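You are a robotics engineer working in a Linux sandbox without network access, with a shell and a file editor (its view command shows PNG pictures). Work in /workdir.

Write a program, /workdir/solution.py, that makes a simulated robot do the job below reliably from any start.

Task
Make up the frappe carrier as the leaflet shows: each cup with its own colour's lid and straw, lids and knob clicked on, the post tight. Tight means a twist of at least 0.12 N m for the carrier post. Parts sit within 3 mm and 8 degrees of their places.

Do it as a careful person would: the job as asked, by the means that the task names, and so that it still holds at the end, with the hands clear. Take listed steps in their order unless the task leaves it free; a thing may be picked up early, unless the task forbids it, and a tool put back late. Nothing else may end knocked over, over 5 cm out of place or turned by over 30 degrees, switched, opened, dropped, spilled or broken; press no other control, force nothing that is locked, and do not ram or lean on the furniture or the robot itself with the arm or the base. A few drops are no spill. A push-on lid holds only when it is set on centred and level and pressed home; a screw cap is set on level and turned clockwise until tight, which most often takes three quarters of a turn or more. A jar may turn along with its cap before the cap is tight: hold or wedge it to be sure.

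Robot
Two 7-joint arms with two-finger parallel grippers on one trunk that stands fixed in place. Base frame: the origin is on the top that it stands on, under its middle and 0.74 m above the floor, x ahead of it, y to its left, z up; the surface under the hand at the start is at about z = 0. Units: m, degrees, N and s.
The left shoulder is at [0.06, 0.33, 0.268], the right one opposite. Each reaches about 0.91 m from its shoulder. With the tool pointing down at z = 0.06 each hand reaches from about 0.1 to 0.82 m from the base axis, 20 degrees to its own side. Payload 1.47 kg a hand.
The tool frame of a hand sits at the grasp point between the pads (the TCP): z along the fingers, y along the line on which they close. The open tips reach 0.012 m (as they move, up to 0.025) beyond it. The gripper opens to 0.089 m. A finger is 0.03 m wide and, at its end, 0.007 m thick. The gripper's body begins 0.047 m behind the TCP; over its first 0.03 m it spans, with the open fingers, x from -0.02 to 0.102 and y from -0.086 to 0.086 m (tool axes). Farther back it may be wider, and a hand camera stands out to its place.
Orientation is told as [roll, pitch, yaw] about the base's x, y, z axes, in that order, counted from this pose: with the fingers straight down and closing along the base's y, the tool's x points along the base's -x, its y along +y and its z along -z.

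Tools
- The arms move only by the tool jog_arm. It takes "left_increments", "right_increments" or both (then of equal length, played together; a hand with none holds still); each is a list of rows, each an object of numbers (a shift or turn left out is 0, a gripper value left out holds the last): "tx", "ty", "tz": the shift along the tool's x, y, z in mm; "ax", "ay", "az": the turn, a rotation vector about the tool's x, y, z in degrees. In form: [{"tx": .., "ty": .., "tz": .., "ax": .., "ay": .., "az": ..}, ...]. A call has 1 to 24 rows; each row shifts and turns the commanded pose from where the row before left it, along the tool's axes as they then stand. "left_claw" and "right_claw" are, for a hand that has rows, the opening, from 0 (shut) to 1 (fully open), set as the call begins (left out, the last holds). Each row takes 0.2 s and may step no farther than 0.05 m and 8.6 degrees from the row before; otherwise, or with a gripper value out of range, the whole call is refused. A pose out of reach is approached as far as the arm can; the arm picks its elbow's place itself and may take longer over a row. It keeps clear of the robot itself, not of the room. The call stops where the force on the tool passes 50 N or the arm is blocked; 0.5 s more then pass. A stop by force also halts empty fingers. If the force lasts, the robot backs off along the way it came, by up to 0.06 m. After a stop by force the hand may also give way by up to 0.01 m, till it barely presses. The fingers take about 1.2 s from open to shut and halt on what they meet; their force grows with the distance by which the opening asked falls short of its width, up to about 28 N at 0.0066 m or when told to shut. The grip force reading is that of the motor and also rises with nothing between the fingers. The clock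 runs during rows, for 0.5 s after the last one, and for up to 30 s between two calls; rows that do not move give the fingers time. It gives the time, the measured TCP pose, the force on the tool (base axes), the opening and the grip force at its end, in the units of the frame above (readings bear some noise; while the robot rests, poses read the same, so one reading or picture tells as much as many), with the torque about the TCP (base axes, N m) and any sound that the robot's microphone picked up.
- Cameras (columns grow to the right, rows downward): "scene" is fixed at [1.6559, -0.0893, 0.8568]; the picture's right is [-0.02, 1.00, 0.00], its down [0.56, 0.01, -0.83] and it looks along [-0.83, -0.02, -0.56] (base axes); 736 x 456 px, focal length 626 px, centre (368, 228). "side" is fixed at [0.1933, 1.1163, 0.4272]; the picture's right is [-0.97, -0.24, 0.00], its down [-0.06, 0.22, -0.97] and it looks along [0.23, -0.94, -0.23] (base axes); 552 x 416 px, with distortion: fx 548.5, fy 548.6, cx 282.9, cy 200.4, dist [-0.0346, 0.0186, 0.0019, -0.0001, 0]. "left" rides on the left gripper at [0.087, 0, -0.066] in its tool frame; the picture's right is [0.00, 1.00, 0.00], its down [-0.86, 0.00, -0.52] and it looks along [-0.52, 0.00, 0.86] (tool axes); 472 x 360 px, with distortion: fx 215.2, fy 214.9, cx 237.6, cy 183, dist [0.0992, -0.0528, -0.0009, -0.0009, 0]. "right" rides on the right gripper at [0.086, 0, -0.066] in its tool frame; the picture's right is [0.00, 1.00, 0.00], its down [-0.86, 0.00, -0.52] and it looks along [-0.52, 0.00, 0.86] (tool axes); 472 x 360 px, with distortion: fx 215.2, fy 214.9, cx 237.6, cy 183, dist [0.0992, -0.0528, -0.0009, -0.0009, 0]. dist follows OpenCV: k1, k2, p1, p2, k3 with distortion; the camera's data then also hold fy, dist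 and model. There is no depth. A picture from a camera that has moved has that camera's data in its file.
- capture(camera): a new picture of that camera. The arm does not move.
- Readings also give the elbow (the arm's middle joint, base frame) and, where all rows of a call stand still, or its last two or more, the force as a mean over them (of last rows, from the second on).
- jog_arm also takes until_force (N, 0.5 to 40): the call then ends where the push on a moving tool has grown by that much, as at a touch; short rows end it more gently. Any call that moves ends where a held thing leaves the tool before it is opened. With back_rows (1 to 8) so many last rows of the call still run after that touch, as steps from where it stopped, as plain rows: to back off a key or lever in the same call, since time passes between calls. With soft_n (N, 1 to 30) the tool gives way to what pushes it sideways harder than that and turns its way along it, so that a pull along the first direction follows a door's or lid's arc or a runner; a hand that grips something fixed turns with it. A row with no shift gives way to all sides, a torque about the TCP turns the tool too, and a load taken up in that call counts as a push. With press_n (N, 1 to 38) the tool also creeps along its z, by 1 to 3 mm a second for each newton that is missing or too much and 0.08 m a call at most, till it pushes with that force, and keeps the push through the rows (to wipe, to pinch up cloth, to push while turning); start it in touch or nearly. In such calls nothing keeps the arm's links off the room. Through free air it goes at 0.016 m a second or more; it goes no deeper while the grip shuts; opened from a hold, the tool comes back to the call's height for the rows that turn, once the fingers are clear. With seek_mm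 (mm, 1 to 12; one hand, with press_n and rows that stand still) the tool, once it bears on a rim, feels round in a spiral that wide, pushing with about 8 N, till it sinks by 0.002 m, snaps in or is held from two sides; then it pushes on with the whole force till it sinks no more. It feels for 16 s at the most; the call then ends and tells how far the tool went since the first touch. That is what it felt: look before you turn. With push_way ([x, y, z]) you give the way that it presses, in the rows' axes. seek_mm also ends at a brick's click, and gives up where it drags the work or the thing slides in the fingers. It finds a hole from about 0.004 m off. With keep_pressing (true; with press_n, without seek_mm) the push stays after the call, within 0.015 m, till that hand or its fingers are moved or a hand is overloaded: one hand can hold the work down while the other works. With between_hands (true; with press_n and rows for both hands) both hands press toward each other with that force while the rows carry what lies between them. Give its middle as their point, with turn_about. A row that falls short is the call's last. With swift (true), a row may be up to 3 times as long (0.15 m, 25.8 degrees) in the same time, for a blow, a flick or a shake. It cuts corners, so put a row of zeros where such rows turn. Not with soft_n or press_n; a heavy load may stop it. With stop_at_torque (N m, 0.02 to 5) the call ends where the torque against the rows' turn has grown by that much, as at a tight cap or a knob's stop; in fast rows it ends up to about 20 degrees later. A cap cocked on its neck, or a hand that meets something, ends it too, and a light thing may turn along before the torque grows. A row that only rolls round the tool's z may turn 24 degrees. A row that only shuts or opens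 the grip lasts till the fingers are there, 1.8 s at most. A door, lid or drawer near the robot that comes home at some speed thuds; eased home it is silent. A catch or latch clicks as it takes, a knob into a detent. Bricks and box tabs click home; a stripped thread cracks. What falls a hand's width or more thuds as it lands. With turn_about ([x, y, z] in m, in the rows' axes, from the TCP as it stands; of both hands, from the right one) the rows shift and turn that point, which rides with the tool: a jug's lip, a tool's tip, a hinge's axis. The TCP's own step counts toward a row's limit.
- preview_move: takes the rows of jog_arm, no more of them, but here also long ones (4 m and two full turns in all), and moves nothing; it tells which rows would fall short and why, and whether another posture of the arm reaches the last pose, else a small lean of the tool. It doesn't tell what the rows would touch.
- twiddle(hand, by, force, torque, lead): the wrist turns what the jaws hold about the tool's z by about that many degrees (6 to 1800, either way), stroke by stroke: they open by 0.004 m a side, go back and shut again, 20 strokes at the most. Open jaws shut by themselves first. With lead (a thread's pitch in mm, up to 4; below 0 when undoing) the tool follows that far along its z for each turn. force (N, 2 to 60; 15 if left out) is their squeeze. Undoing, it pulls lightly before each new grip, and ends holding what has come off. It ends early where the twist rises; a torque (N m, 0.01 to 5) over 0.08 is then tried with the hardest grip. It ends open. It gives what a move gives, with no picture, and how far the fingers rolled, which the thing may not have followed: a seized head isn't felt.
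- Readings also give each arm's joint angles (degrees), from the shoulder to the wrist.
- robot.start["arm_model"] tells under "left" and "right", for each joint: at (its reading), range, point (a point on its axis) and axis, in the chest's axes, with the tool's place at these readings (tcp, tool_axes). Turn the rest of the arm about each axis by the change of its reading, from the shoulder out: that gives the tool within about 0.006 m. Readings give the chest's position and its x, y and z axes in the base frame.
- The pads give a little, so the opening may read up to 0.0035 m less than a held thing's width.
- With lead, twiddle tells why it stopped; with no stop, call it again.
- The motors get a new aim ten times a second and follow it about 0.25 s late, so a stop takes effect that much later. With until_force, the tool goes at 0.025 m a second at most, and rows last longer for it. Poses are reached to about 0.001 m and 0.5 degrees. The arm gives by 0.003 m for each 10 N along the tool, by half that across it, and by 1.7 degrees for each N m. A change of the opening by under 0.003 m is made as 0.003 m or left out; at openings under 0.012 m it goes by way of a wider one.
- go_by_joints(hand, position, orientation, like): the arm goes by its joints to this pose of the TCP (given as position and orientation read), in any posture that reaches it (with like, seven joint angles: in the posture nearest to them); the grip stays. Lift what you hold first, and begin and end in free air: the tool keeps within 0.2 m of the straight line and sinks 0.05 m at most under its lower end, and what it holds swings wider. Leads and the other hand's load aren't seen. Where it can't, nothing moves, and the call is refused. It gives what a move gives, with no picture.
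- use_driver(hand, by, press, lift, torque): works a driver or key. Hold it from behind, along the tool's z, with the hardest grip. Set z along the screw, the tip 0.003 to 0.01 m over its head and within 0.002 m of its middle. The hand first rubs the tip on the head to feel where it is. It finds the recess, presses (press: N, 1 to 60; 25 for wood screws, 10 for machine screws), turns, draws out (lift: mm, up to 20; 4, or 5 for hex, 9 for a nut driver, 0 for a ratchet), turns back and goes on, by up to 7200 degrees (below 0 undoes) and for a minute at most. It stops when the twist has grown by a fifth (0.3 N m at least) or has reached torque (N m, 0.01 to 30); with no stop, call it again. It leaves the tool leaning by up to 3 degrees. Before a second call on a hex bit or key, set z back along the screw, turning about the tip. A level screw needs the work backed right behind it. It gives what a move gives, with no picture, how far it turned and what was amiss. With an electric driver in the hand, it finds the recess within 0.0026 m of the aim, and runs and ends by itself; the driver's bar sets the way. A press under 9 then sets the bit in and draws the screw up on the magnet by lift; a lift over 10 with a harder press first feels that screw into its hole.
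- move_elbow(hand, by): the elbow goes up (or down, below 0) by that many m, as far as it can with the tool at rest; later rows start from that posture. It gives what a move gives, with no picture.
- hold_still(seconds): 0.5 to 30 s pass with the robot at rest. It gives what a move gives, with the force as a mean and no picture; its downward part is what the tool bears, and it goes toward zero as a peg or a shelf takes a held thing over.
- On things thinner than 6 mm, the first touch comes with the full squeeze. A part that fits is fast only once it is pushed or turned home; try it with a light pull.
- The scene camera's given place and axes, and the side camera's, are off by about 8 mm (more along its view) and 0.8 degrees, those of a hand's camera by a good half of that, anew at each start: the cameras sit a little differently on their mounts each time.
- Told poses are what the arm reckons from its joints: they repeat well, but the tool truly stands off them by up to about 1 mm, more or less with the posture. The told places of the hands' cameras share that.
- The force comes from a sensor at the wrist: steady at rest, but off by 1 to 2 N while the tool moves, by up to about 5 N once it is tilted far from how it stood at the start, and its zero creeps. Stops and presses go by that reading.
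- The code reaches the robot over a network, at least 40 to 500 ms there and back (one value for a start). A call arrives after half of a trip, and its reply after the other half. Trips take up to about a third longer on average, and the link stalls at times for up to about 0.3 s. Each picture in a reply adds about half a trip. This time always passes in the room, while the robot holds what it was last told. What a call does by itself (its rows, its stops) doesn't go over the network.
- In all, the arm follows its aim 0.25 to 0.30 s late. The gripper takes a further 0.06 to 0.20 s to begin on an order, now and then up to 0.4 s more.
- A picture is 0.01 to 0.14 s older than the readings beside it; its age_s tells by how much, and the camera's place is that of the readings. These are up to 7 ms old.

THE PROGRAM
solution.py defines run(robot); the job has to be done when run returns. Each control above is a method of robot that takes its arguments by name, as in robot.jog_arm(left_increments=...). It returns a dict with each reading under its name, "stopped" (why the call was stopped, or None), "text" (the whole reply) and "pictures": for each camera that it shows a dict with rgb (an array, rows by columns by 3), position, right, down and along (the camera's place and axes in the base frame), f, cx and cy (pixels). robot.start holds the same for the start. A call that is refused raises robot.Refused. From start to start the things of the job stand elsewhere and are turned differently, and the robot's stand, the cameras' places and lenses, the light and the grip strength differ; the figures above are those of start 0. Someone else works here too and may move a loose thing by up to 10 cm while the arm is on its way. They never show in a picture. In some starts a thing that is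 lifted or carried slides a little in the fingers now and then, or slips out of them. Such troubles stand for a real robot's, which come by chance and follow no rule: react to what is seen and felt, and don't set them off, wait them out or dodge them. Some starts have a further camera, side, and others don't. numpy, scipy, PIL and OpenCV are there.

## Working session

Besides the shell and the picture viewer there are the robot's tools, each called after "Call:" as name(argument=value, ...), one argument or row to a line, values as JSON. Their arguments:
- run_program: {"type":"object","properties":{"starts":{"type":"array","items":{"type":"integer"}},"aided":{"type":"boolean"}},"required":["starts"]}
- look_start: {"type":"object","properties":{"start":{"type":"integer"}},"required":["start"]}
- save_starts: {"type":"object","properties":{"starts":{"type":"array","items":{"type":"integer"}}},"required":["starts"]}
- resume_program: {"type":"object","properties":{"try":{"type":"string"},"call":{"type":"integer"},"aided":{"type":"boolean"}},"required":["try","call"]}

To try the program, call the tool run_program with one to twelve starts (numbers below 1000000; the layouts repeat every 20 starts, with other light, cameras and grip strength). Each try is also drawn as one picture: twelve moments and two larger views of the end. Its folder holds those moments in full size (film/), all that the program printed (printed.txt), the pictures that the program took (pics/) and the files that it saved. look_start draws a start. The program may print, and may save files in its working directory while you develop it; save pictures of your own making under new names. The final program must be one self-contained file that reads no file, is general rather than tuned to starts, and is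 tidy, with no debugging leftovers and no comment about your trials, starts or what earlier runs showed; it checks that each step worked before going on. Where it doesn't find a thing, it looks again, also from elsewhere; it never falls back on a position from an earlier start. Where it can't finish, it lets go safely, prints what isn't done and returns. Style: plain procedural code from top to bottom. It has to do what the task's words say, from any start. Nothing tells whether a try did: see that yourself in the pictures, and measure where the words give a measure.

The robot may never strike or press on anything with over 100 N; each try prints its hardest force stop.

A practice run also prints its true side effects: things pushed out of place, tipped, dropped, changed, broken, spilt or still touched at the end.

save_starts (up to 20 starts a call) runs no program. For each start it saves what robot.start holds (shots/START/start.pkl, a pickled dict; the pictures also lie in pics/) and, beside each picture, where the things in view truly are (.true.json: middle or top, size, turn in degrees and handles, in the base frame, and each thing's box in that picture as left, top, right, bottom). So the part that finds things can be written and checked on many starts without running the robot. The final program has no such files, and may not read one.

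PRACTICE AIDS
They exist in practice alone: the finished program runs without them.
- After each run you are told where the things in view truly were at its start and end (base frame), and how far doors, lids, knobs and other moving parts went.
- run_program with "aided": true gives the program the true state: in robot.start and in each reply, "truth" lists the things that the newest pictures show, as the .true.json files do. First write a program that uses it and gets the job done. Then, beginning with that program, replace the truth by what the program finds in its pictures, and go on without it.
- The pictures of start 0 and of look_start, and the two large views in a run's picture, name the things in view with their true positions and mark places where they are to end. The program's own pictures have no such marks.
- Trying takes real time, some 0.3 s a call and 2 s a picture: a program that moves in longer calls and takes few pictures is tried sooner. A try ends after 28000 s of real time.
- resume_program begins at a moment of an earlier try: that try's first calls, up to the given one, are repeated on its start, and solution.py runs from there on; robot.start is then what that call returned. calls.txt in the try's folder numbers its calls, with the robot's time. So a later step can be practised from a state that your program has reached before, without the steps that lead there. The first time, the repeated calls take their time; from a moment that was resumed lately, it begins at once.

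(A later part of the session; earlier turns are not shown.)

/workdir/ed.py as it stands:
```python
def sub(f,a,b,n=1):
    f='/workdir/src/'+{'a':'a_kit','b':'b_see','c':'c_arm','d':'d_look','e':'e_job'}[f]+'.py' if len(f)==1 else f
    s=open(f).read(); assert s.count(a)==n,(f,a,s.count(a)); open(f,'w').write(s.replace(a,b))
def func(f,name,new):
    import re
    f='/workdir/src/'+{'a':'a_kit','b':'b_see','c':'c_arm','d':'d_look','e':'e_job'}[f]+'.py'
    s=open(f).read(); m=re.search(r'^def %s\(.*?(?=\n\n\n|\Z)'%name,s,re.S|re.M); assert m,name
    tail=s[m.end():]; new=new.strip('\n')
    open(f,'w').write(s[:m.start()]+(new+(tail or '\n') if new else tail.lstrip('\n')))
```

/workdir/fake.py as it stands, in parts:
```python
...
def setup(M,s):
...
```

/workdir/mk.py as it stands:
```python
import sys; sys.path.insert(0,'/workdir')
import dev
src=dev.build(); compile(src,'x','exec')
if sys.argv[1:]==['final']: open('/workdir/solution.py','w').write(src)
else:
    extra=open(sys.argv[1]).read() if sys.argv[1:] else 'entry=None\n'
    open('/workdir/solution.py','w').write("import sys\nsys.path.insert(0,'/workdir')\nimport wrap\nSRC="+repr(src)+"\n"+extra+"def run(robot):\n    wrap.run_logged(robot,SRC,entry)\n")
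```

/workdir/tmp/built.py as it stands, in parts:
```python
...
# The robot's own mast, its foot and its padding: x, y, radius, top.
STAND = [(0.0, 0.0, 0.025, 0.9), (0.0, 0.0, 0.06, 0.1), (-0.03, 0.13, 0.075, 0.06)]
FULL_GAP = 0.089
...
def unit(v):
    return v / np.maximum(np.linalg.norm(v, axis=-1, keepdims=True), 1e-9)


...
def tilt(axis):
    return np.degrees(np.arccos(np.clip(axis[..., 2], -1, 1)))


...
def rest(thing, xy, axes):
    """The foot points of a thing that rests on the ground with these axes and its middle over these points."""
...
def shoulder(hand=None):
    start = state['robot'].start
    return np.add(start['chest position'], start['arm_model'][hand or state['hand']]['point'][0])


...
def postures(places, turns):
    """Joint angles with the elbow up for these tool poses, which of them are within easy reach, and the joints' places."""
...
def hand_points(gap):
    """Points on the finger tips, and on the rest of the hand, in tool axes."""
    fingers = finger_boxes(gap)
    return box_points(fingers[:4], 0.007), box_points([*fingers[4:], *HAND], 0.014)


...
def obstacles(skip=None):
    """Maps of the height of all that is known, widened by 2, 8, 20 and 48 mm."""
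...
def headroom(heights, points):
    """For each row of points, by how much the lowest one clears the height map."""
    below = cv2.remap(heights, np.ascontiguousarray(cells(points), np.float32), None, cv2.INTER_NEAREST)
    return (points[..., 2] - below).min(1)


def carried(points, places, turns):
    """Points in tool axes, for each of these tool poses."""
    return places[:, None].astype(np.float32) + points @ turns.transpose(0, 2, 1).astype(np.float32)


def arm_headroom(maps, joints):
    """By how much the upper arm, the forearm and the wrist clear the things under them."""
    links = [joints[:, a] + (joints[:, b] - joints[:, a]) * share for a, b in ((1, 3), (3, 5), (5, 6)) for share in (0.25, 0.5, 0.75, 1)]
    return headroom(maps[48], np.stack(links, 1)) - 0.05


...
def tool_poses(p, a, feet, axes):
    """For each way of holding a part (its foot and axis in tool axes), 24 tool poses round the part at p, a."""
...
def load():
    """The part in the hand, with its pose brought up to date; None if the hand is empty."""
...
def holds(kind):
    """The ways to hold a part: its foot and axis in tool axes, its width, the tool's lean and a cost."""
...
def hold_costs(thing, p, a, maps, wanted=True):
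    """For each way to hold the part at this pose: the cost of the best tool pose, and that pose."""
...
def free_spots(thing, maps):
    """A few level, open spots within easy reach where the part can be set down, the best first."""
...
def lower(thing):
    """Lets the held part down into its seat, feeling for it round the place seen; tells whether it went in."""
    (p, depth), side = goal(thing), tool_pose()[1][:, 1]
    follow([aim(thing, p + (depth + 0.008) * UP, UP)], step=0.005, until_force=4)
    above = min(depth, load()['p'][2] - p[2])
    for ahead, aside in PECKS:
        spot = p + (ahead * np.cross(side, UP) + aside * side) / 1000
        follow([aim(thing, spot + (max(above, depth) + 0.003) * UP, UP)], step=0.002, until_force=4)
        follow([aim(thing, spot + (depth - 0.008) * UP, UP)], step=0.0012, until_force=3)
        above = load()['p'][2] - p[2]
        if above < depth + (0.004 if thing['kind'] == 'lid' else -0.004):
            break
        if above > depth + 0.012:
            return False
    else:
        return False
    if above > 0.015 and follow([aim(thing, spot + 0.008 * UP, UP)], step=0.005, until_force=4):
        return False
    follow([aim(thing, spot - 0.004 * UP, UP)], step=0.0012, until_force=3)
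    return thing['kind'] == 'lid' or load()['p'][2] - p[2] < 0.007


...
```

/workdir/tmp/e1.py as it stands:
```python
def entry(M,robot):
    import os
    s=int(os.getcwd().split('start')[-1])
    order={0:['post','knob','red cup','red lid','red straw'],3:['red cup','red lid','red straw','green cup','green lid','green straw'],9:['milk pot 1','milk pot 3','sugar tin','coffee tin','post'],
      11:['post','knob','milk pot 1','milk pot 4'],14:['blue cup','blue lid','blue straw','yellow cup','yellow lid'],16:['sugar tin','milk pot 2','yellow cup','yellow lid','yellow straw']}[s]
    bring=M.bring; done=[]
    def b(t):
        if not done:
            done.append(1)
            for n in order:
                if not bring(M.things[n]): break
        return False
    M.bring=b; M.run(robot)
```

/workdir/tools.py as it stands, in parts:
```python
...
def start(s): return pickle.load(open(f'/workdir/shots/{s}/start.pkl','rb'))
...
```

View /workdir/tmp/a.png

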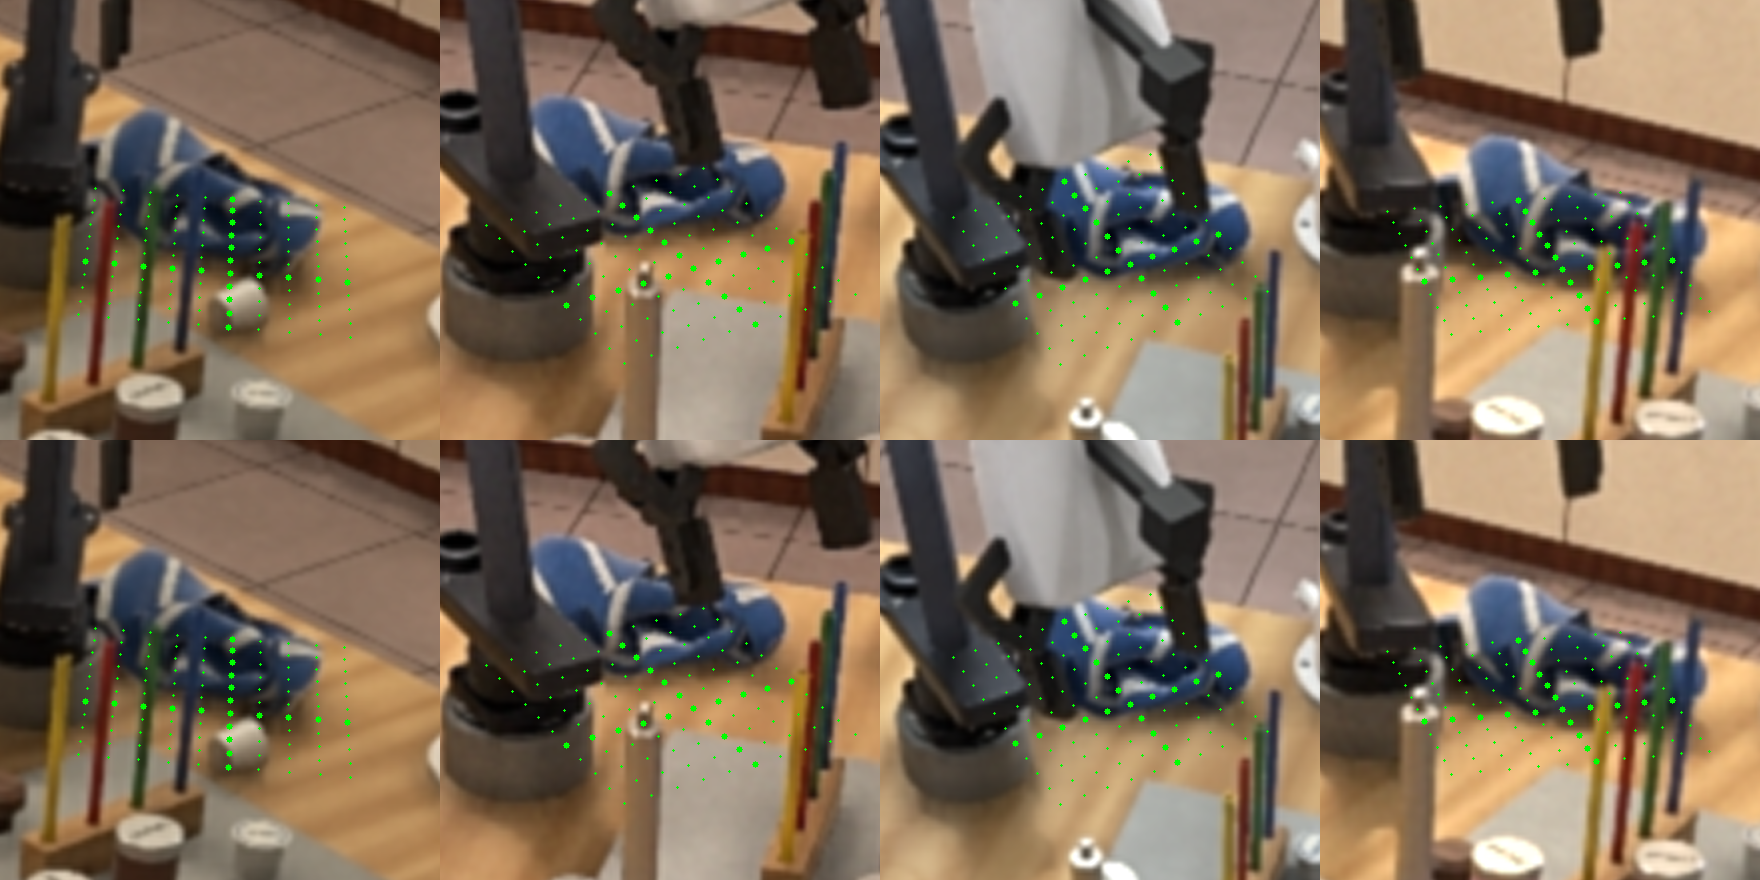

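```bash
cd /workdir && export OMP_NUM_THREADS=1 OPENBLAS_NUM_THREADS=1 && python3 - <<'E'
from ed import *
sub('a',"(-0.03, 0.13, 0.075, 0.06)","(-0.055, 0.13, 0.075, 0.06)")
E
python3 fake.py 5 4 8 10 12 2>&1 | sed 's/ | [a-z]*\(post\|knob\|pot\|tin\|cup\|lid\|straw\) t[0-9]*\/[-0-9]*\b\( |\)/ |/g' > tmp/o1 & python3 fake.py 13 15 18 19 6 > tmp/o2 2>&1; wait; cat tmp/o1 tmp/o2 | tr '|' '\n' | grep ">\|FAIL\|NONE\|^[0-9]\|Error" | tr '\n' '|'
```

```text
5  | mpot FAIL | glid t20/-20 >[ 0.64 -0.33]0 t0/-0 |4  | bcup t32/90 >[ 0.63 -0.37]88 t45/-45 | glid t20/-20 >[ 0.6  -0.35]0 t0/-0 |8  | ycup t1/90 >[ 0.71 -0.29]88 t13/75 >[ 0.66 -0.29]0 t20/20 | glid t30/-30 >[ 0.64 -0.31]0 t0/-0 |  File "/workdir/fake.py", line 38, in <module>|IndexError: list index out of range|13  | bcup t5/60 >[ 0.61 -0.33]0 t30/30 | blid t20/-20 >[ 0.65 -0.33]0 t0/-0 |15  | bcup t1/90 >[ 0.67 -0.33]88 t45/45 | glid t20/-20 >[ 0.64 -0.31]0 t0/-0 |18  | kknob t20/20 >[0.29 0.03]0 t10/10 | bcup t15/75 >[ 0.6  -0.33]88 t45/45 |19  |6  | ylid t20/-20 >[ 0.66 -0.29]0 t0/-0 | glid t30/-30 >[ 0.64 -0.31]0 t0/-0 |
```

```bash
cd /workdir && export OMP_NUM_THREADS=1 OPENBLAS_NUM_THREADS=1 && cat > tmp/p1.py <<'E'
from fake import *
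M=load(); setup(M,5); t=M.things['milk pot 4']
t['a']=M.unit(t['a']*[1,1,0])*np.cos(.12)+M.UP*np.sin(.12); t['p']=M.rest(t,np.array([[0.08,0.141]]),t['a'][None])[0]
for M.state['hand'] in ('right','left'):
    maps=M.obstacles(t); c,p,R=M.hold_costs(t,t['p'],t['a'],maps); print(np.isfinite(c).sum(), M.free_spots(t,maps))
    feet,axes,w,leans,_=M.holds('pot'); P,T=M.tool_poses(t['p'],t['a'],feet,axes); ok=T[:,2,2]<0.04
    tips,body=M.hand_points(0.049); a=M.headroom(maps[2],M.carried(tips,P,T))>0.001; b=M.headroom(maps[8],M.carried(body,P,T))>0.005
    j,e,pts=M.postures(P,T); print(ok.sum(),(ok&a).sum(),(ok&a&b).sum(),(ok&a&b&e).sum(),(ok&a&b&e&(M.arm_headroom(maps,pts)>0)).sum())
    k=ok&a&b; print(np.column_stack([j[k],e[k],M.arm_headroom(maps,pts)[k]*1000,M.tilt(-T[k][:,:,2]),np.repeat(leans,24)[k]])[:30:2].round(0))
print(M.state['robot'].start['arm_model']['left']['range'])
E
python3 tmp/p1.py
```

```text
0 [array([ 0.3003, -0.0278]), array([ 0.3203, -0.2678]), array([ 0.1803, -0.1478])]
1380 62 0 0 0
[]
0 [array([ 0.3003, -0.0278]), array([ 0.1803, -0.1478]), array([ 0.2603, -0.2078])]
1380 62 5 0 0
[[  69. -111.    0.  176.   11.   95. -158.    0.  162.   17.   75.]
 [  70.  -45.    0.  176.   25.   42.  180.    0.   48.   16.   90.]
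 [  69.  -55.    0.  176.   22.   49. -177.    0.  197.   16.   90.]]
[[-175.0, 175.0], [-116.0, 118.0], [-175.0, 175.0], [-3.0, 181.0], [-175.0, 175.0], [-95.0, 178.0], [-175.0, 175.0]]
```

```bash
cd /workdir && export OMP_NUM_THREADS=1 OPENBLAS_NUM_THREADS=1 && cat > tmp/p1.py <<'E'
from fake import *
M=load(); setup(M,5); t=M.things['milk pot 4']
t['a']=M.unit(t['a']*[1,1,0])*np.cos(.12)+M.UP*np.sin(.12); t['p']=M.rest(t,np.array([[0.08,0.141]]),t['a'][None])[0]
maps=M.obstacles(t)
feet,axes,w,leans,_=M.holds('pot'); P,T=M.tool_poses(t['p'],t['a'],feet,axes); ok=T[:,2,2]<0.04
tips,body=M.hand_points(0.049); a=M.headroom(maps[2],M.carried(tips,P,T))>0.001
j,e,pts=M.postures(P,T); seen=set()
for i in np.flatnonzero(ok&a):
    W=M.carried(body,P[i:i+1],T[i:i+1])[0]; h=M.headroom(maps[8],W[:,None]); k=np.argmin(h)
    key=(i%24,*axes[i//24].round(2))
    if key in seen: continue
    seen.add(key); print(i%24,axes[i//24].round(2),'tilt %.0f'%M.tilt(-T[i][:,2]),(h<0.005).sum(),h[k].round(3),W[k].round(3),body[k].round(3),e[i],j[i].round(0))
E
python3 tmp/p1.py
```

```text
12 [-0.5  -0.   -0.87] tilt 53 389 -0.617 [0.036 0.253 0.033] [-0.057 -0.035 -0.076] False [101.  59.   0.  67. -22. 103. 157.]
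12 [-0.71 -0.   -0.71] tilt 38 312 -0.597 [0.095 0.229 0.053] [-0.015 -0.066 -0.042] False [ 98.  45.   0.  87. -18.  83. 158.]
12 [-0.87 -0.   -0.5 ] tilt 23 171 -0.571 [0.045 0.242 0.079] [-0.057 -0.035 -0.076] False [ 94.  33.   0. 104. -14.  63. 155.]
12 [-0.97 -0.   -0.26] tilt 8 40 -0.551 [0.057 0.227 0.099] [-0.057 -0.035 -0.076] False [ 90.  24.   0. 119.  -7.  43. 148.]
12 [-1. -0. -0.] tilt 7 6 -0.008 [0.02  0.11  0.052] [-0.005  0.066 -0.019] True [ 88.  19.   0. 131.  11.  25. 130.]
0 [ 0.5  -0.   -0.87] tilt 53 472 -0.676 [-0.001  0.243 -0.026] [ 0.113  0.    -0.053] True [101.  59.   0.  67. -22. 103. -23.]
0 [ 0.71 -0.   -0.71] tilt 38 386 -0.649 [-0.009  0.253  0.001] [ 0.113  0.    -0.053] True [ 98.  45.   0.  87. -18.  83. -22.]
0 [ 0.87 -0.   -0.5 ] tilt 23 237 -0.614 [-0.009  0.253  0.036] [ 0.113  0.    -0.053] True [ 94.  33.   0. 104. -14.  63. -25.]
0 [ 0.97 -0.   -0.26] tilt 8 95 -0.581 [0.016 0.261 0.069] [ 0.113  0.024 -0.053] True [ 90.  24.   0. 119.  -7.  43. -32.]
0 [ 1. -0. -0.] tilt 7 27 -0.554 [0.04  0.23  0.096] [ 0.092  0.024 -0.053] True [ 88.  19.   0. 131.  11.  25. -50.]
13 [-0.71 -0.   -0.71] tilt 40 449 -0.608 [0.102 0.232 0.042] [-0.015 -0.066 -0.042] True [ 94.  50.   0.  77. -11.  92. 142.]
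13 [-0.87 -0.   -0.5 ] tilt 27 268 -0.576 [0.058 0.246 0.074] [-0.057 -0.035 -0.076] True [ 90.  38.   0.  94.  -4.  74. 139.]
13 [-0.97 -0.   -0.26] tilt 17 130 -0.56 [0.096 0.236 0.09 ] [-0.038 -0.052 -0.077] True [ 86.  30.   0. 107.   6.  58. 131.]
11 [-0.97 -0.   -0.26] tilt 17 19 -0.025 [0.006 0.117 0.035] [-0.015  0.066 -0.019] False [ 93.  20.   0. 128. -30.  35. 173.]
11 [-1. -0. -0.] tilt 16 15 -0.025 [0.019 0.099 0.035] [ 0.005  0.066 -0.019] False [ 87.  16.   0. 138. -33.  13. 172.]
13 [-1. -0. -0.] tilt 16 7 -0.059 [0.182 0.094 0.101] [ 0.102 -0.024 -0.088] True [ 83.  24.   0. 119.  22.  45. 117.]
1 [ 0.71 -0.   -0.71] tilt 40 532 -0.647 [0.006 0.261 0.003] [ 0.113  0.024 -0.053] True [ 94.  50.   0.  77. -11.  92. -38.]
1 [ 0.87 -0.   -0.5 ] tilt 27 373 -0.615 [0.014 0.265 0.035] [ 0.113  0.024 -0.053] True [ 90.  38.   0.  94.  -4.  74. -41.]
1 [ 0.97 -0.   -0.26] tilt 17 228 -0.586 [0.022 0.268 0.064] [ 0.113  0.024 -0.053] True [ 86.  30.   0. 107.   6.  58. -49.]
23 [ 0.97 -0.   -0.26] tilt 17 30 -0.572 [0.011 0.247 0.078] [ 0.113  0.024 -0.053] True [ 93.  20.   0. 128. -30.  35.  -7.]
1 [ 1. -0. -0.] tilt 16 80 -0.562 [0.066 0.225 0.088] [ 0.07   0.024 -0.053] True [ 83.  24.   0. 119.  22.  45. -63.]
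23 [ 1. -0. -0.] tilt 16 16 -0.545 [0.012 0.234 0.105] [ 0.113  0.024 -0.053] True [ 87.  16.   0. 138. -33.  13.  -8.]
```

```bash
cd /workdir && export OMP_NUM_THREADS=1 OPENBLAS_NUM_THREADS=1 && python3 - <<'E'
from ed import *
sub('a',"(-0.055, 0.13, 0.075, 0.06)]","(-0.055, 0.13, 0.075, 0.04), (-0.07, 0.12, 0.06, 0.075)]")
sub('e',"    above = min(depth, load()['p'][2] - p[2])\n","    above = depth\n")
E
python3 fake.py 5 | tr '|' '\n' | grep ">\|FAIL\|NONE\|^[0-9]\|Error" | tr '\n' '|'; python3 mk.py && python3 -m pyflakes tmp/built.py 2>/dev/null | head
```

```text
5  | mpot t9/90 >[0.27 0.22]83 t23/-60 >[0.28 0.21]0 t0/-0 | glid t20/-20 >[ 0.64 -0.33]0 t0/-0 |
```

Call:
run_program(
  starts=[21,22,23,24,25,26,27,33],
  aided=true,
)

```text
start 21: the program ran to its end; ended at 492 s after 178 calls; force stops 0; side effects: none; picture: runs/012_start21/film.png
truly, at the start (base frame, m): red frappe cup middle [0.535, -0.272, 0.058], turned 3.0 degrees; red drinking straw middle [0.2, 0.09, 0.085], turned 135.0 degrees; blue frappe cup middle [0.479, -0.344, 0.058], turned -30.0 degrees; blue drinking straw middle [0.149, 0.141, 0.085], turned 135.0 degrees; yellow frappe cup middle [0.315, -0.288, 0.026], turned 130.0 degrees; yellow drinking straw middle [0.226, 0.064, 0.085], turned 135.0 degrees; green frappe cup middle [0.574, -0.376, 0.058], turned 135.0 degrees; green drinking straw middle [0.175, 0.115, 0.085], turned 135.0 degrees; milk portion pot middle [0.276, -0.127, 0.022], turned 59.0 degrees; milk portion pot middle [0.379, 0.144, 0.022], turned -10.0 degrees; milk portion pot middle [0.194, -0.063, 0.022], turned -138.0 degrees; milk portion pot middle [0.457, 0.073, 0.022], turned 113.0 degrees; coffee tin middle [0.272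, 0.124, 0.042], turned 135.0 degrees; sugar tin middle [0.325, 0.064, 0.042], turned 135.0 degrees; carrier post middle [0.23, -0.039, 0.089], turned 135.0 degrees; carrying knob middle [0.26, 0.021, 0.025], turned 57.0 degrees
truly, at the end (base frame, m): red frappe cup middle [0.535, -0.272, 0.058], turned 3.0 degrees; red drinking straw middle [0.2, 0.09, 0.085], turned 135.0 degrees; blue frappe cup middle [0.479, -0.344, 0.058], turned -30.0 degrees; blue drinking straw middle [0.149, 0.141, 0.085], turned 135.0 degrees; yellow frappe cup middle [0.315, -0.288, 0.026], turned 130.0 degrees; yellow drinking straw middle [0.226, 0.064, 0.085], turned 135.0 degrees; green frappe cup middle [0.574, -0.376, 0.058], turned 135.0 degrees; green drinking straw middle [0.175, 0.115, 0.085], turned 135.0 degrees; milk portion pot middle [0.276, -0.127, 0.022], turned 59.0 degrees; milk portion pot middle [0.379, 0.144, 0.022], turned -10.0 degrees; milk portion pot middle [0.194, -0.063, 0.022], turned -138.0 degrees; milk portion pot middle [0.457, 0.073, 0.022], turned 113.0 degrees; coffee tin middle [0.272, 0.124, 0.042], turned 135.0 degrees; sugar tin middle [0.325, 0.064, 0.042], turned 135.0 degrees; carrier post middle [0.458, -0.098, 0.109], turned 54.0 degrees; carrying knob middle [0.26, 0.021, 0.025], turned 57.0 degrees
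post: the arm was stopped: stopped in row 5 (right hand): the force on the tool changed by as much as was asked; the commanded pose now lies on the row's line, as far along as the tool got
post: the arm was stopped: stopped in row 6 (right hand): the force on the tool changed by as much as was asked; the commanded pose now lies on the row's line, as far along as the tool got
post: the arm was stopped: stopped in row 5 (right hand): the force on the tool changed by as much as was asked; the commanded pose now lies on the row's line, as far along as the tool got
post: the arm was stopped: stopped in row 6 (right hand): the force on the tool changed by as much as was asked; the commanded pose now lies on the row's line, as far along as the tool got
post: the arm was stopped: stopped in row 6 (right hand): the force on the tool changed by as much as was asked; the commanded pose now lies on the row's line, as far along as the tool got
post: there is no way to take the post
post: there is no way to take the post
post: the post can't be made out
post: there is no place to look from
Not done: red cup, yellow cup, green cup, blue cup, red lid, yellow lid, green lid, blue lid, red straw, yellow straw, green straw, blue straw, sugar tin, coffee tin, knob, post, milk pot 1, milk pot 2, milk pot 3, milk pot 4

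start 22: the program ran to its end; ended at 1005 s after 410 calls; force stops 0; side effects: filter jug was pushed out of place; filter hopper was pushed out of place; picture: runs/012_start22/film.png
truly, at the start (base frame, m): red frappe cup middle [0.508, -0.397, 0.025], turned -40.0 degrees; red drinking straw middle [0.271, 0.09, 0.085], turned 135.0 degrees; blue frappe cup middle [0.435, -0.318, 0.025], turned 131.0 degrees; blue drinking straw middle [0.22, 0.141, 0.085], turned 135.0 degrees; yellow frappe cup middle [0.67, -0.035, 0.058], turned -24.0 degrees; yellow drinking straw middle [0.296, 0.064, 0.085], turned 135.0 degrees; green frappe cup middle [0.63, -0.405, 0.058], turned -123.0 degrees; green drinking straw middle [0.245, 0.115, 0.085], turned 135.0 degrees; milk portion pot middle [0.235, -0.008, 0.022], turned -28.0 degrees; milk portion pot middle [0.57, 0.069, 0.022], turned -148.0 degrees; milk portion pot middle [0.269, 0.186, 0.022], turned -67.0 degrees; milk portion pot middle [0.393, 0.238, 0.022], turned 42.0 degrees; coffee tin middle [0.343, 0.124, 0.042], turned 135.0 degrees; sugar tin middle [0.383, 0.05, 0.042], turned 41.0 degrees; carrier post middle [0.301, -0.039, 0.089], turned 135.0 degrees; carrying knob middle [0.322, 0.028, 0.025], turned 126.0 degrees
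truly, at the end (base frame, m): red frappe cup middle [0.507, -0.166, 0.066], turned -165.0 degrees; red drinking straw middle [0.271, 0.09, 0.085], turned 135.0 degrees; blue frappe cup middle [0.396, -0.273, 0.026], turned -53.0 degrees; blue drinking straw middle [0.22, 0.141, 0.085], turned 135.0 degrees; yellow frappe cup middle [0.568, -0.104, 0.066], turned -131.0 degrees; yellow drinking straw middle [0.296, 0.064, 0.085], turned 135.0 degrees; green frappe cup middle [0.503, -0.039, 0.066], turned -15.0 degrees; green drinking straw middle [0.245, 0.115, 0.085], turned 135.0 degrees; milk portion pot middle [0.386, -0.062, 0.03], turned -22.0 degrees; milk portion pot middle [0.623, -0.142, 0.03], turned -178.0 degrees; milk portion pot middle [0.544, -0.221, 0.03], turned -91.0 degrees; milk portion pot middle [0.466, 0.016, 0.03], turned 18.0 degrees; coffee tin middle [0.584, -0.181, 0.05], turned 122.0 degrees; sugar tin middle [0.426, -0.023, 0.05], turned 51.0 degrees; carrier post middle [0.505, -0.102, 0.109], turned 140.0 degrees; carrying knob middle [0.505, -0.102, 0.195], turned -178.0 degrees
The knob did not go in; trying again.
blue cup: the arm fell short
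blue cup: the arm fell short
blue cup: the arm fell short
blue cup: the arm fell short
blue cup: the arm fell short
blue cup: the arm fell short
blue cup: the arm fell short
blue cup: the arm fell short
blue cup: the arm fell short
blue cup: the arm fell short
Not done: blue cup, red lid, yellow lid, green lid, blue lid, red straw, yellow straw, green straw, blue straw

start 23: the program ran to its end; ended at 1273 s after 544 calls; force stops 0; side effects: none; picture: runs/012_start23/film.png
truly, at the start (base frame, m): red frappe cup middle [0.61, -0.281, 0.058], turned 135.0 degrees; red drinking straw middle [0.235, 0.054, 0.085], turned 135.0 degrees; blue frappe cup middle [0.496, -0.352, 0.058], turned 136.0 degrees; blue drinking straw middle [0.185, 0.105, 0.085], turned 135.0 degrees; yellow frappe cup middle [0.653, -0.356, 0.058], turned 36.0 degrees; yellow drinking straw middle [0.261, 0.029, 0.085], turned 135.0 degrees; green frappe cup middle [0.59, -0.428, 0.058], turned -140.0 degrees; green drinking straw middle [0.21, 0.08, 0.085], turned 135.0 degrees; milk portion pot middle [0.322, -0.18, 0.022], turned -127.0 degrees; milk portion pot middle [0.45, 0.057, 0.022], turned 8.0 degrees; milk portion pot middle [0.165, 0.038, 0.022], turned -24.0 degrees; milk portion pot middle [0.338, 0.236, 0.022], turned -102.0 degrees; coffee tin middle [0.33, 0.114, 0.042], turned -53.0 degrees; sugar tin middle [0.344, 0.002, 0.042], turned 48.0 degrees; carrier post middle [0.265, -0.074, 0.089], turned 135.0 degrees; carrying knob middle [0.311, -0.047, 0.025], turned -151.0 degrees
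truly, at the end (base frame, m): red frappe cup middle [0.473, -0.201, 0.066], turned 59.0 degrees; red drinking straw middle [0.473, -0.2, 0.095], turned 102.0 degrees; blue frappe cup middle [0.407, -0.137, 0.066], turned -86.0 degrees; blue drinking straw middle [0.407, -0.137, 0.095], turned 94.0 degrees; yellow frappe cup middle [0.535, -0.138, 0.066], turned 38.0 degrees; yellow drinking straw middle [0.536, -0.138, 0.095], turned 95.0 degrees; green frappe cup middle [0.47, -0.075, 0.066], turned -40.0 degrees; green drinking straw middle [0.47, -0.076, 0.095], turned 107.0 degrees; milk portion pot middle [0.352, -0.097, 0.03], turned -115.0 degrees; milk portion pot middle [0.59, -0.178, 0.03], turned 26.0 degrees; milk portion pot middle [0.431, -0.02, 0.03], turned 102.0 degrees; milk portion pot middle [0.511, -0.257, 0.03], turned 132.0 degrees; coffee tin middle [0.55, -0.217, 0.05], turned -26.0 degrees; sugar tin middle [0.391, -0.058, 0.05], turned 60.0 degrees; carrier post middle [0.471, -0.138, 0.109], turned 137.0 degrees; carrying knob middle [0.471, -0.138, 0.195], turned -158.0 degrees
The yellow straw did not go in; trying again.
All parts are in place.

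start 24: the program ran to its end; ended at 1242 s after 535 calls; force stops 0; side effects: none; picture: runs/012_start24/film.png
truly, at the start (base frame, m): red frappe cup middle [0.61, -0.281, 0.058], turned 135.0 degrees; red drinking straw middle [0.235, 0.054, 0.085], turned 135.0 degrees; blue frappe cup middle [0.465, -0.406, 0.033], turned -61.0 degrees; blue drinking straw middle [0.185, 0.105, 0.085], turned 135.0 degrees; yellow frappe cup middle [0.644, -0.067, 0.058], turned 68.0 degrees; yellow drinking straw middle [0.261, 0.029, 0.085], turned 135.0 degrees; green frappe cup middle [0.624, -0.411, 0.058], turned -134.0 degrees; green drinking straw middle [0.21, 0.08, 0.085], turned 135.0 degrees; milk portion pot middle [0.47, 0.091, 0.022], turned 161.0 degrees; milk portion pot middle [0.377, 0.125, 0.022], turned 175.0 degrees; milk portion pot middle [0.138, 0.029, 0.022], turned -45.0 degrees; milk portion pot middle [0.238, 0.112, 0.022], turned 77.0 degrees; coffee tin middle [0.325, 0.069, 0.042], turned -152.0 degrees; sugar tin middle [0.307, -0.023, 0.042], turned -128.0 degrees; carrier post middle [0.265, -0.074, 0.089], turned 135.0 degrees; carrying knob middle [0.219, -0.028, 0.025], turned 135.0 degrees
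truly, at the end (base frame, m): red frappe cup middle [0.471, -0.2, 0.066], turned 40.0 degrees; red drinking straw middle [0.471, -0.199, 0.095], turned 112.0 degrees; blue frappe cup middle [0.407, -0.133, 0.066], turned 76.0 degrees; blue drinking straw middle [0.407, -0.133, 0.095], turned 81.0 degrees; yellow frappe cup middle [0.533, -0.138, 0.066], turned 99.0 degrees; yellow drinking straw middle [0.534, -0.138, 0.095], turned 84.0 degrees; green frappe cup middle [0.47, -0.074, 0.066], turned -43.0 degrees; green drinking straw middle [0.47, -0.072, 0.095], turned 105.0 degrees; milk portion pot middle [0.59, -0.178, 0.03], turned 78.0 degrees; milk portion pot middle [0.352, -0.095, 0.03], turned -161.0 degrees; milk portion pot middle [0.51, -0.256, 0.03], turned 155.0 degrees; milk portion pot middle [0.432, -0.016, 0.03], turned 72.0 degrees; coffee tin middle [0.55, -0.216, 0.05], turned 134.0 degrees; sugar tin middle [0.391, -0.056, 0.05], turned -66.0 degrees; carrier post middle [0.471, -0.136, 0.109], turned 140.0 degrees; carrying knob middle [0.471, -0.136, 0.195], turned -107.0 degrees
The knob did not go in; trying again.
blue cup: the arm fell short
All parts are in place.

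start 25: the program ran to its end; ended at 1610 s after 721 calls; force stops 1, the hardest at 50 N; side effects: none; picture: runs/012_start25/film.png
truly, at the start (base frame, m): red frappe cup middle [0.58, -0.335, 0.058], turned -125.0 degrees; red drinking straw middle [0.235, 0.054, 0.085], turned 135.0 degrees; blue frappe cup middle [0.642, -0.119, 0.058], turned -70.0 degrees; blue drinking straw middle [0.185, 0.105, 0.085], turned 135.0 degrees; yellow frappe cup middle [0.669, -0.368, 0.058], turned -170.0 degrees; yellow drinking straw middle [0.261, 0.029, 0.085], turned 135.0 degrees; green frappe cup middle [0.595, -0.438, 0.058], turned 69.0 degrees; green drinking straw middle [0.21, 0.08, 0.085], turned 135.0 degrees; milk portion pot middle [0.08, 0.141, 0.015], turned 42.0 degrees; milk portion pot middle [0.344, 0.154, 0.022], turned 121.0 degrees; milk portion pot middle [0.228, 0.156, 0.022], turned -88.0 degrees; milk portion pot middle [0.486, 0.091, 0.022], turned 137.0 degrees; coffee tin middle [0.308, 0.088, 0.042], turned 135.0 degrees; sugar tin middle [0.381, 0.042, 0.042], turned -150.0 degrees; carrier post middle [0.265, -0.074, 0.089], turned 135.0 degrees; carrying knob middle [0.199, -0.007, 0.025], turned 68.0 degrees
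truly, at the end (base frame, m): red frappe cup middle [0.47, -0.204, 0.066], turned 110.0 degrees; red drinking straw middle [0.47, -0.203, 0.095], turned 101.0 degrees; blue frappe cup middle [0.404, -0.137, 0.066], turned 130.0 degrees; blue drinking straw middle [0.404, -0.138, 0.095], turned 98.0 degrees; yellow frappe cup middle [0.532, -0.141, 0.066], turned 165.0 degrees; yellow drinking straw middle [0.533, -0.141, 0.095], turned 96.0 degrees; green frappe cup middle [0.468, -0.076, 0.066], turned 172.0 degrees; green drinking straw middle [0.469, -0.076, 0.095], turned 112.0 degrees; milk portion pot middle [0.351, -0.097, 0.03], turned 88.0 degrees; milk portion pot middle [0.507, -0.258, 0.03], turned -18.0 degrees; milk portion pot middle [0.432, -0.02, 0.03], turned -148.0 degrees; milk portion pot middle [0.588, -0.181, 0.03], turned 122.0 degrees; coffee tin middle [0.549, -0.219, 0.05], turned 125.0 degrees; sugar tin middle [0.391, -0.059, 0.05], turned -149.0 degrees; carrier post middle [0.469, -0.139, 0.109], turned 140.0 degrees; carrying knob middle [0.469, -0.139, 0.195], turned 76.0 degrees
knob: the fingers did not close on the knob
milk pot 2: the milk pot 2 slipped out of the fingers
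milk pot 4: the arm fell short
milk pot 4: the arm was stopped: stopped in row 15 (right hand): the force on the tool passed its limit at 50 N (the readings are from after the stop); the commanded pose is now the measured one
milk pot 4: the arm fell short
sugar tin: the sugar tin can't be made out
sugar tin: the arm fell short
sugar tin: the arm fell short
coffee tin: the fingers met something on their way to the coffee tin
coffee tin: the fingers met something on their way to the coffee tin
red cup: the red cup slipped out of the fingers
The yellow straw did not go in; trying again.
All parts are in place.

start 26: the program ran to its end; ended at 1844 s after 733 calls; force stops 0; side effects: none; picture: runs/012_start26/film.png
truly, at the start (base frame, m): red frappe cup middle [0.645, -0.246, 0.058], turned 135.0 degrees; red drinking straw middle [0.271, 0.09, 0.085], turned 135.0 degrees; blue frappe cup middle [0.482, -0.276, 0.058], turned 48.0 degrees; blue drinking straw middle [0.22, 0.141, 0.085], turned 135.0 degrees; yellow frappe cup middle [0.71, -0.291, 0.058], turned 153.0 degrees; yellow drinking straw middle [0.296, 0.064, 0.085], turned 135.0 degrees; green frappe cup middle [0.629, -0.394, 0.058], turned -179.0 degrees; green drinking straw middle [0.245, 0.115, 0.085], turned 135.0 degrees; milk portion pot middle [0.53, 0.065, 0.022], turned 64.0 degrees; milk portion pot middle [0.443, 0.114, 0.022], turned 44.0 degrees; milk portion pot middle [0.409, 0.26, 0.018], turned 163.0 degrees; milk portion pot middle [0.223, 0.05, 0.022], turned 9.0 degrees; coffee tin middle [0.33, 0.021, 0.042], turned -15.0 degrees; sugar tin middle [0.367, 0.088, 0.042], turned -160.0 degrees; carrier post middle [0.301, -0.039, 0.089], turned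 135.0 degrees; carrying knob middle [0.421, 0.059, 0.025], turned -56.0 degrees
truly, at the end (base frame, m): red frappe cup middle [0.505, -0.167, 0.066], turned -44.0 degrees; red drinking straw middle [0.505, -0.167, 0.095], turned 110.0 degrees; blue frappe cup middle [0.441, -0.102, 0.066], turned -132.0 degrees; blue drinking straw middle [0.441, -0.102, 0.095], turned 76.0 degrees; yellow frappe cup middle [0.568, -0.106, 0.066], turned 91.0 degrees; yellow drinking straw middle [0.567, -0.106, 0.095], turned 93.0 degrees; green frappe cup middle [0.506, -0.04, 0.066], turned -74.0 degrees; green drinking straw middle [0.401, 0.023, 0.027], turned 75.0 degrees; milk portion pot middle [0.624, -0.145, 0.03], turned 64.0 degrees; milk portion pot middle [0.543, -0.224, 0.03], turned 34.0 degrees; milk portion pot middle [0.387, -0.063, 0.03], turned -160.0 degrees; milk portion pot middle [0.468, 0.015, 0.03], turned -99.0 degrees; coffee tin middle [0.584, -0.185, 0.05], turned -17.0 degrees; sugar tin middle [0.427, -0.023, 0.05], turned -162.0 degrees; carrier post middle [0.505, -0.104, 0.109], turned 136.0 degrees; carrying knob middle [0.505, -0.104, 0.195], turned -41.0 degrees
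The knob did not go in; trying again.
The knob did not go in; trying again.
yellow cup: the yellow cup slipped out of the fingers
green straw: the green straw slipped out of the fingers
green straw: there is no way to take the green straw
green straw: there is no way to take the green straw
green straw: there is no way to take the green straw
green straw: there is no way to take the green straw
green straw: there is no way to take the green straw
green straw: there is no way to take the green straw
green straw: there is no way to take the green straw
green straw: there is no way to take the green straw
green straw: there is no way to take the green straw
Not done: green straw

start 27: the program ran to its end; ended at 1549 s after 608 calls; force stops 0; side effects: none; picture: runs/012_start27/film.png
truly, at the start (base frame, m): red frappe cup middle [0.645, -0.246, 0.058], turned 135.0 degrees; red drinking straw middle [0.271, 0.09, 0.085], turned 135.0 degrees; blue frappe cup middle [0.467, -0.265, 0.058], turned 29.0 degrees; blue drinking straw middle [0.22, 0.141, 0.085], turned 135.0 degrees; yellow frappe cup middle [0.534, -0.317, 0.058], turned -36.0 degrees; yellow drinking straw middle [0.296, 0.064, 0.085], turned 135.0 degrees; green frappe cup middle [0.712, -0.293, 0.058], turned -51.0 degrees; green drinking straw middle [0.245, 0.115, 0.085], turned 135.0 degrees; milk portion pot middle [0.248, -0.09, 0.015], turned -44.0 degrees; milk portion pot middle [0.346, 0.211, 0.022], turned -79.0 degrees; milk portion pot middle [0.56, 0.061, 0.022], turned -46.0 degrees; milk portion pot middle [0.257, 0.191, 0.022], turned -118.0 degrees; coffee tin middle [0.336, 0.096, 0.042], turned -113.0 degrees; sugar tin middle [0.317, 0.009,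 0.042], turned -150.0 degrees; carrier post middle [0.301, -0.039, 0.089], turned 135.0 degrees; carrying knob middle [0.245, -0.002, 0.025], turned -135.0 degrees
truly, at the end (base frame, m): red frappe cup middle [0.508, -0.165, 0.066], turned 44.0 degrees; red drinking straw middle [0.508, -0.164, 0.095], turned 105.0 degrees; blue frappe cup middle [0.443, -0.101, 0.066], turned -180.0 degrees; blue drinking straw middle [0.445, -0.101, 0.095], turned 70.0 degrees; yellow frappe cup middle [0.57, -0.103, 0.066], turned -42.0 degrees; yellow drinking straw middle [0.572, -0.103, 0.095], turned 89.0 degrees; green frappe cup middle [0.505, -0.038, 0.066], turned -36.0 degrees; green drinking straw middle [0.506, -0.037, 0.095], turned 104.0 degrees; milk portion pot middle [0.387, -0.063, 0.03], turned -56.0 degrees; milk portion pot middle [0.466, 0.017, 0.03], turned -86.0 degrees; milk portion pot middle [0.625, -0.142, 0.03], turned -18.0 degrees; milk portion pot middle [0.547, -0.22, 0.03], turned -160.0 degrees; coffee tin middle [0.585, -0.181, 0.05], turned 176.0 degrees; sugar tin middle [0.427, -0.024, 0.05], turned -91.0 degrees; carrier post middle [0.506, -0.102, 0.109], turned 141.0 degrees; carrying knob middle [0.506, -0.102, 0.195], turned 119.0 degrees
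knob: the knob slipped out of the fingers
knob: there is no way to take the knob
blue lid: the blue lid slipped out of the fingers
All parts are in place.

start 33: the program ran to its end; ended at 1718 s after 770 calls; force stops 0; side effects: none; picture: runs/012_start33/film.png
truly, at the start (base frame, m): red frappe cup middle [0.645, -0.246, 0.058], turned 135.0 degrees; red drinking straw middle [0.271, 0.09, 0.085], turned 135.0 degrees; blue frappe cup middle [0.474, -0.348, 0.047], turned -68.0 degrees; blue drinking straw middle [0.22, 0.141, 0.085], turned 135.0 degrees; yellow frappe cup middle [0.71, -0.311, 0.058], turned 135.0 degrees; yellow drinking straw middle [0.296, 0.064, 0.085], turned 135.0 degrees; green frappe cup middle [0.566, -0.436, 0.05], turned 126.0 degrees; green drinking straw middle [0.245, 0.115, 0.085], turned 135.0 degrees; milk portion pot middle [0.529, 0.092, 0.022], turned -179.0 degrees; milk portion pot middle [0.296, 0.134, 0.022], turned -116.0 degrees; milk portion pot middle [0.35, 0.321, 0.018], turned -63.0 degrees; milk portion pot middle [0.246, 0.168, 0.022], turned 125.0 degrees; coffee tin middle [0.246, 0.0, 0.042], turned 4.0 degrees; sugar tin middle [0.437, 0.093, 0.042], turned -114.0 degrees; carrier post middle [0.301, -0.039, 0.089], turned 135.0 degrees; carrying knob middle [0.343, 0.018, 0.025], turned -129.0 degrees
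truly, at the end (base frame, m): red frappe cup middle [0.508, -0.166, 0.066], turned 67.0 degrees; red drinking straw middle [0.509, -0.164, 0.095], turned 74.0 degrees; blue frappe cup middle [0.443, -0.1, 0.066], turned 71.0 degrees; blue drinking straw middle [0.444, -0.1, 0.095], turned 92.0 degrees; yellow frappe cup middle [0.57, -0.103, 0.066], turned 76.0 degrees; yellow drinking straw middle [0.571, -0.103, 0.095], turned 93.0 degrees; green frappe cup middle [0.505, -0.039, 0.066], turned 150.0 degrees; green drinking straw middle [0.506, -0.039, 0.095], turned 120.0 degrees; milk portion pot middle [0.625, -0.143, 0.03], turned -157.0 degrees; milk portion pot middle [0.545, -0.22, 0.03], turned 3.0 degrees; milk portion pot middle [0.387, -0.062, 0.03], turned -49.0 degrees; milk portion pot middle [0.46, 0.007, 0.042], turned 46.0 degrees; coffee tin middle [0.585, -0.182, 0.05], turned 115.0 degrees; sugar tin middle [0.428, -0.024, 0.05], turned -120.0 degrees; carrier post middle [0.506, -0.102, 0.109], turned 139.0 degrees; carrying knob middle [0.506, -0.102, 0.195], turned -108.0 degrees
milk pot 3: the milk pot 3 slipped out of the fingers
milk pot 3: there is no way to take the milk pot 3
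milk pot 3: there is no way to take the milk pot 3
milk pot 3: there is no way to take the milk pot 3
milk pot 3: there is no way to take the milk pot 3
milk pot 3: what the fingers hold doesn't look like the milk pot 3
The sugar tin did not go in; trying again.
green cup: the green cup slipped out of the fingers
green cup: the green cup slipped out of the fingers
green cup: there is no way to take the green cup
green cup: there is no way to take the green cup
green cup: there is no way to take the green cup
green lid: the green lid slipped out of the fingers
All parts are in place.
```

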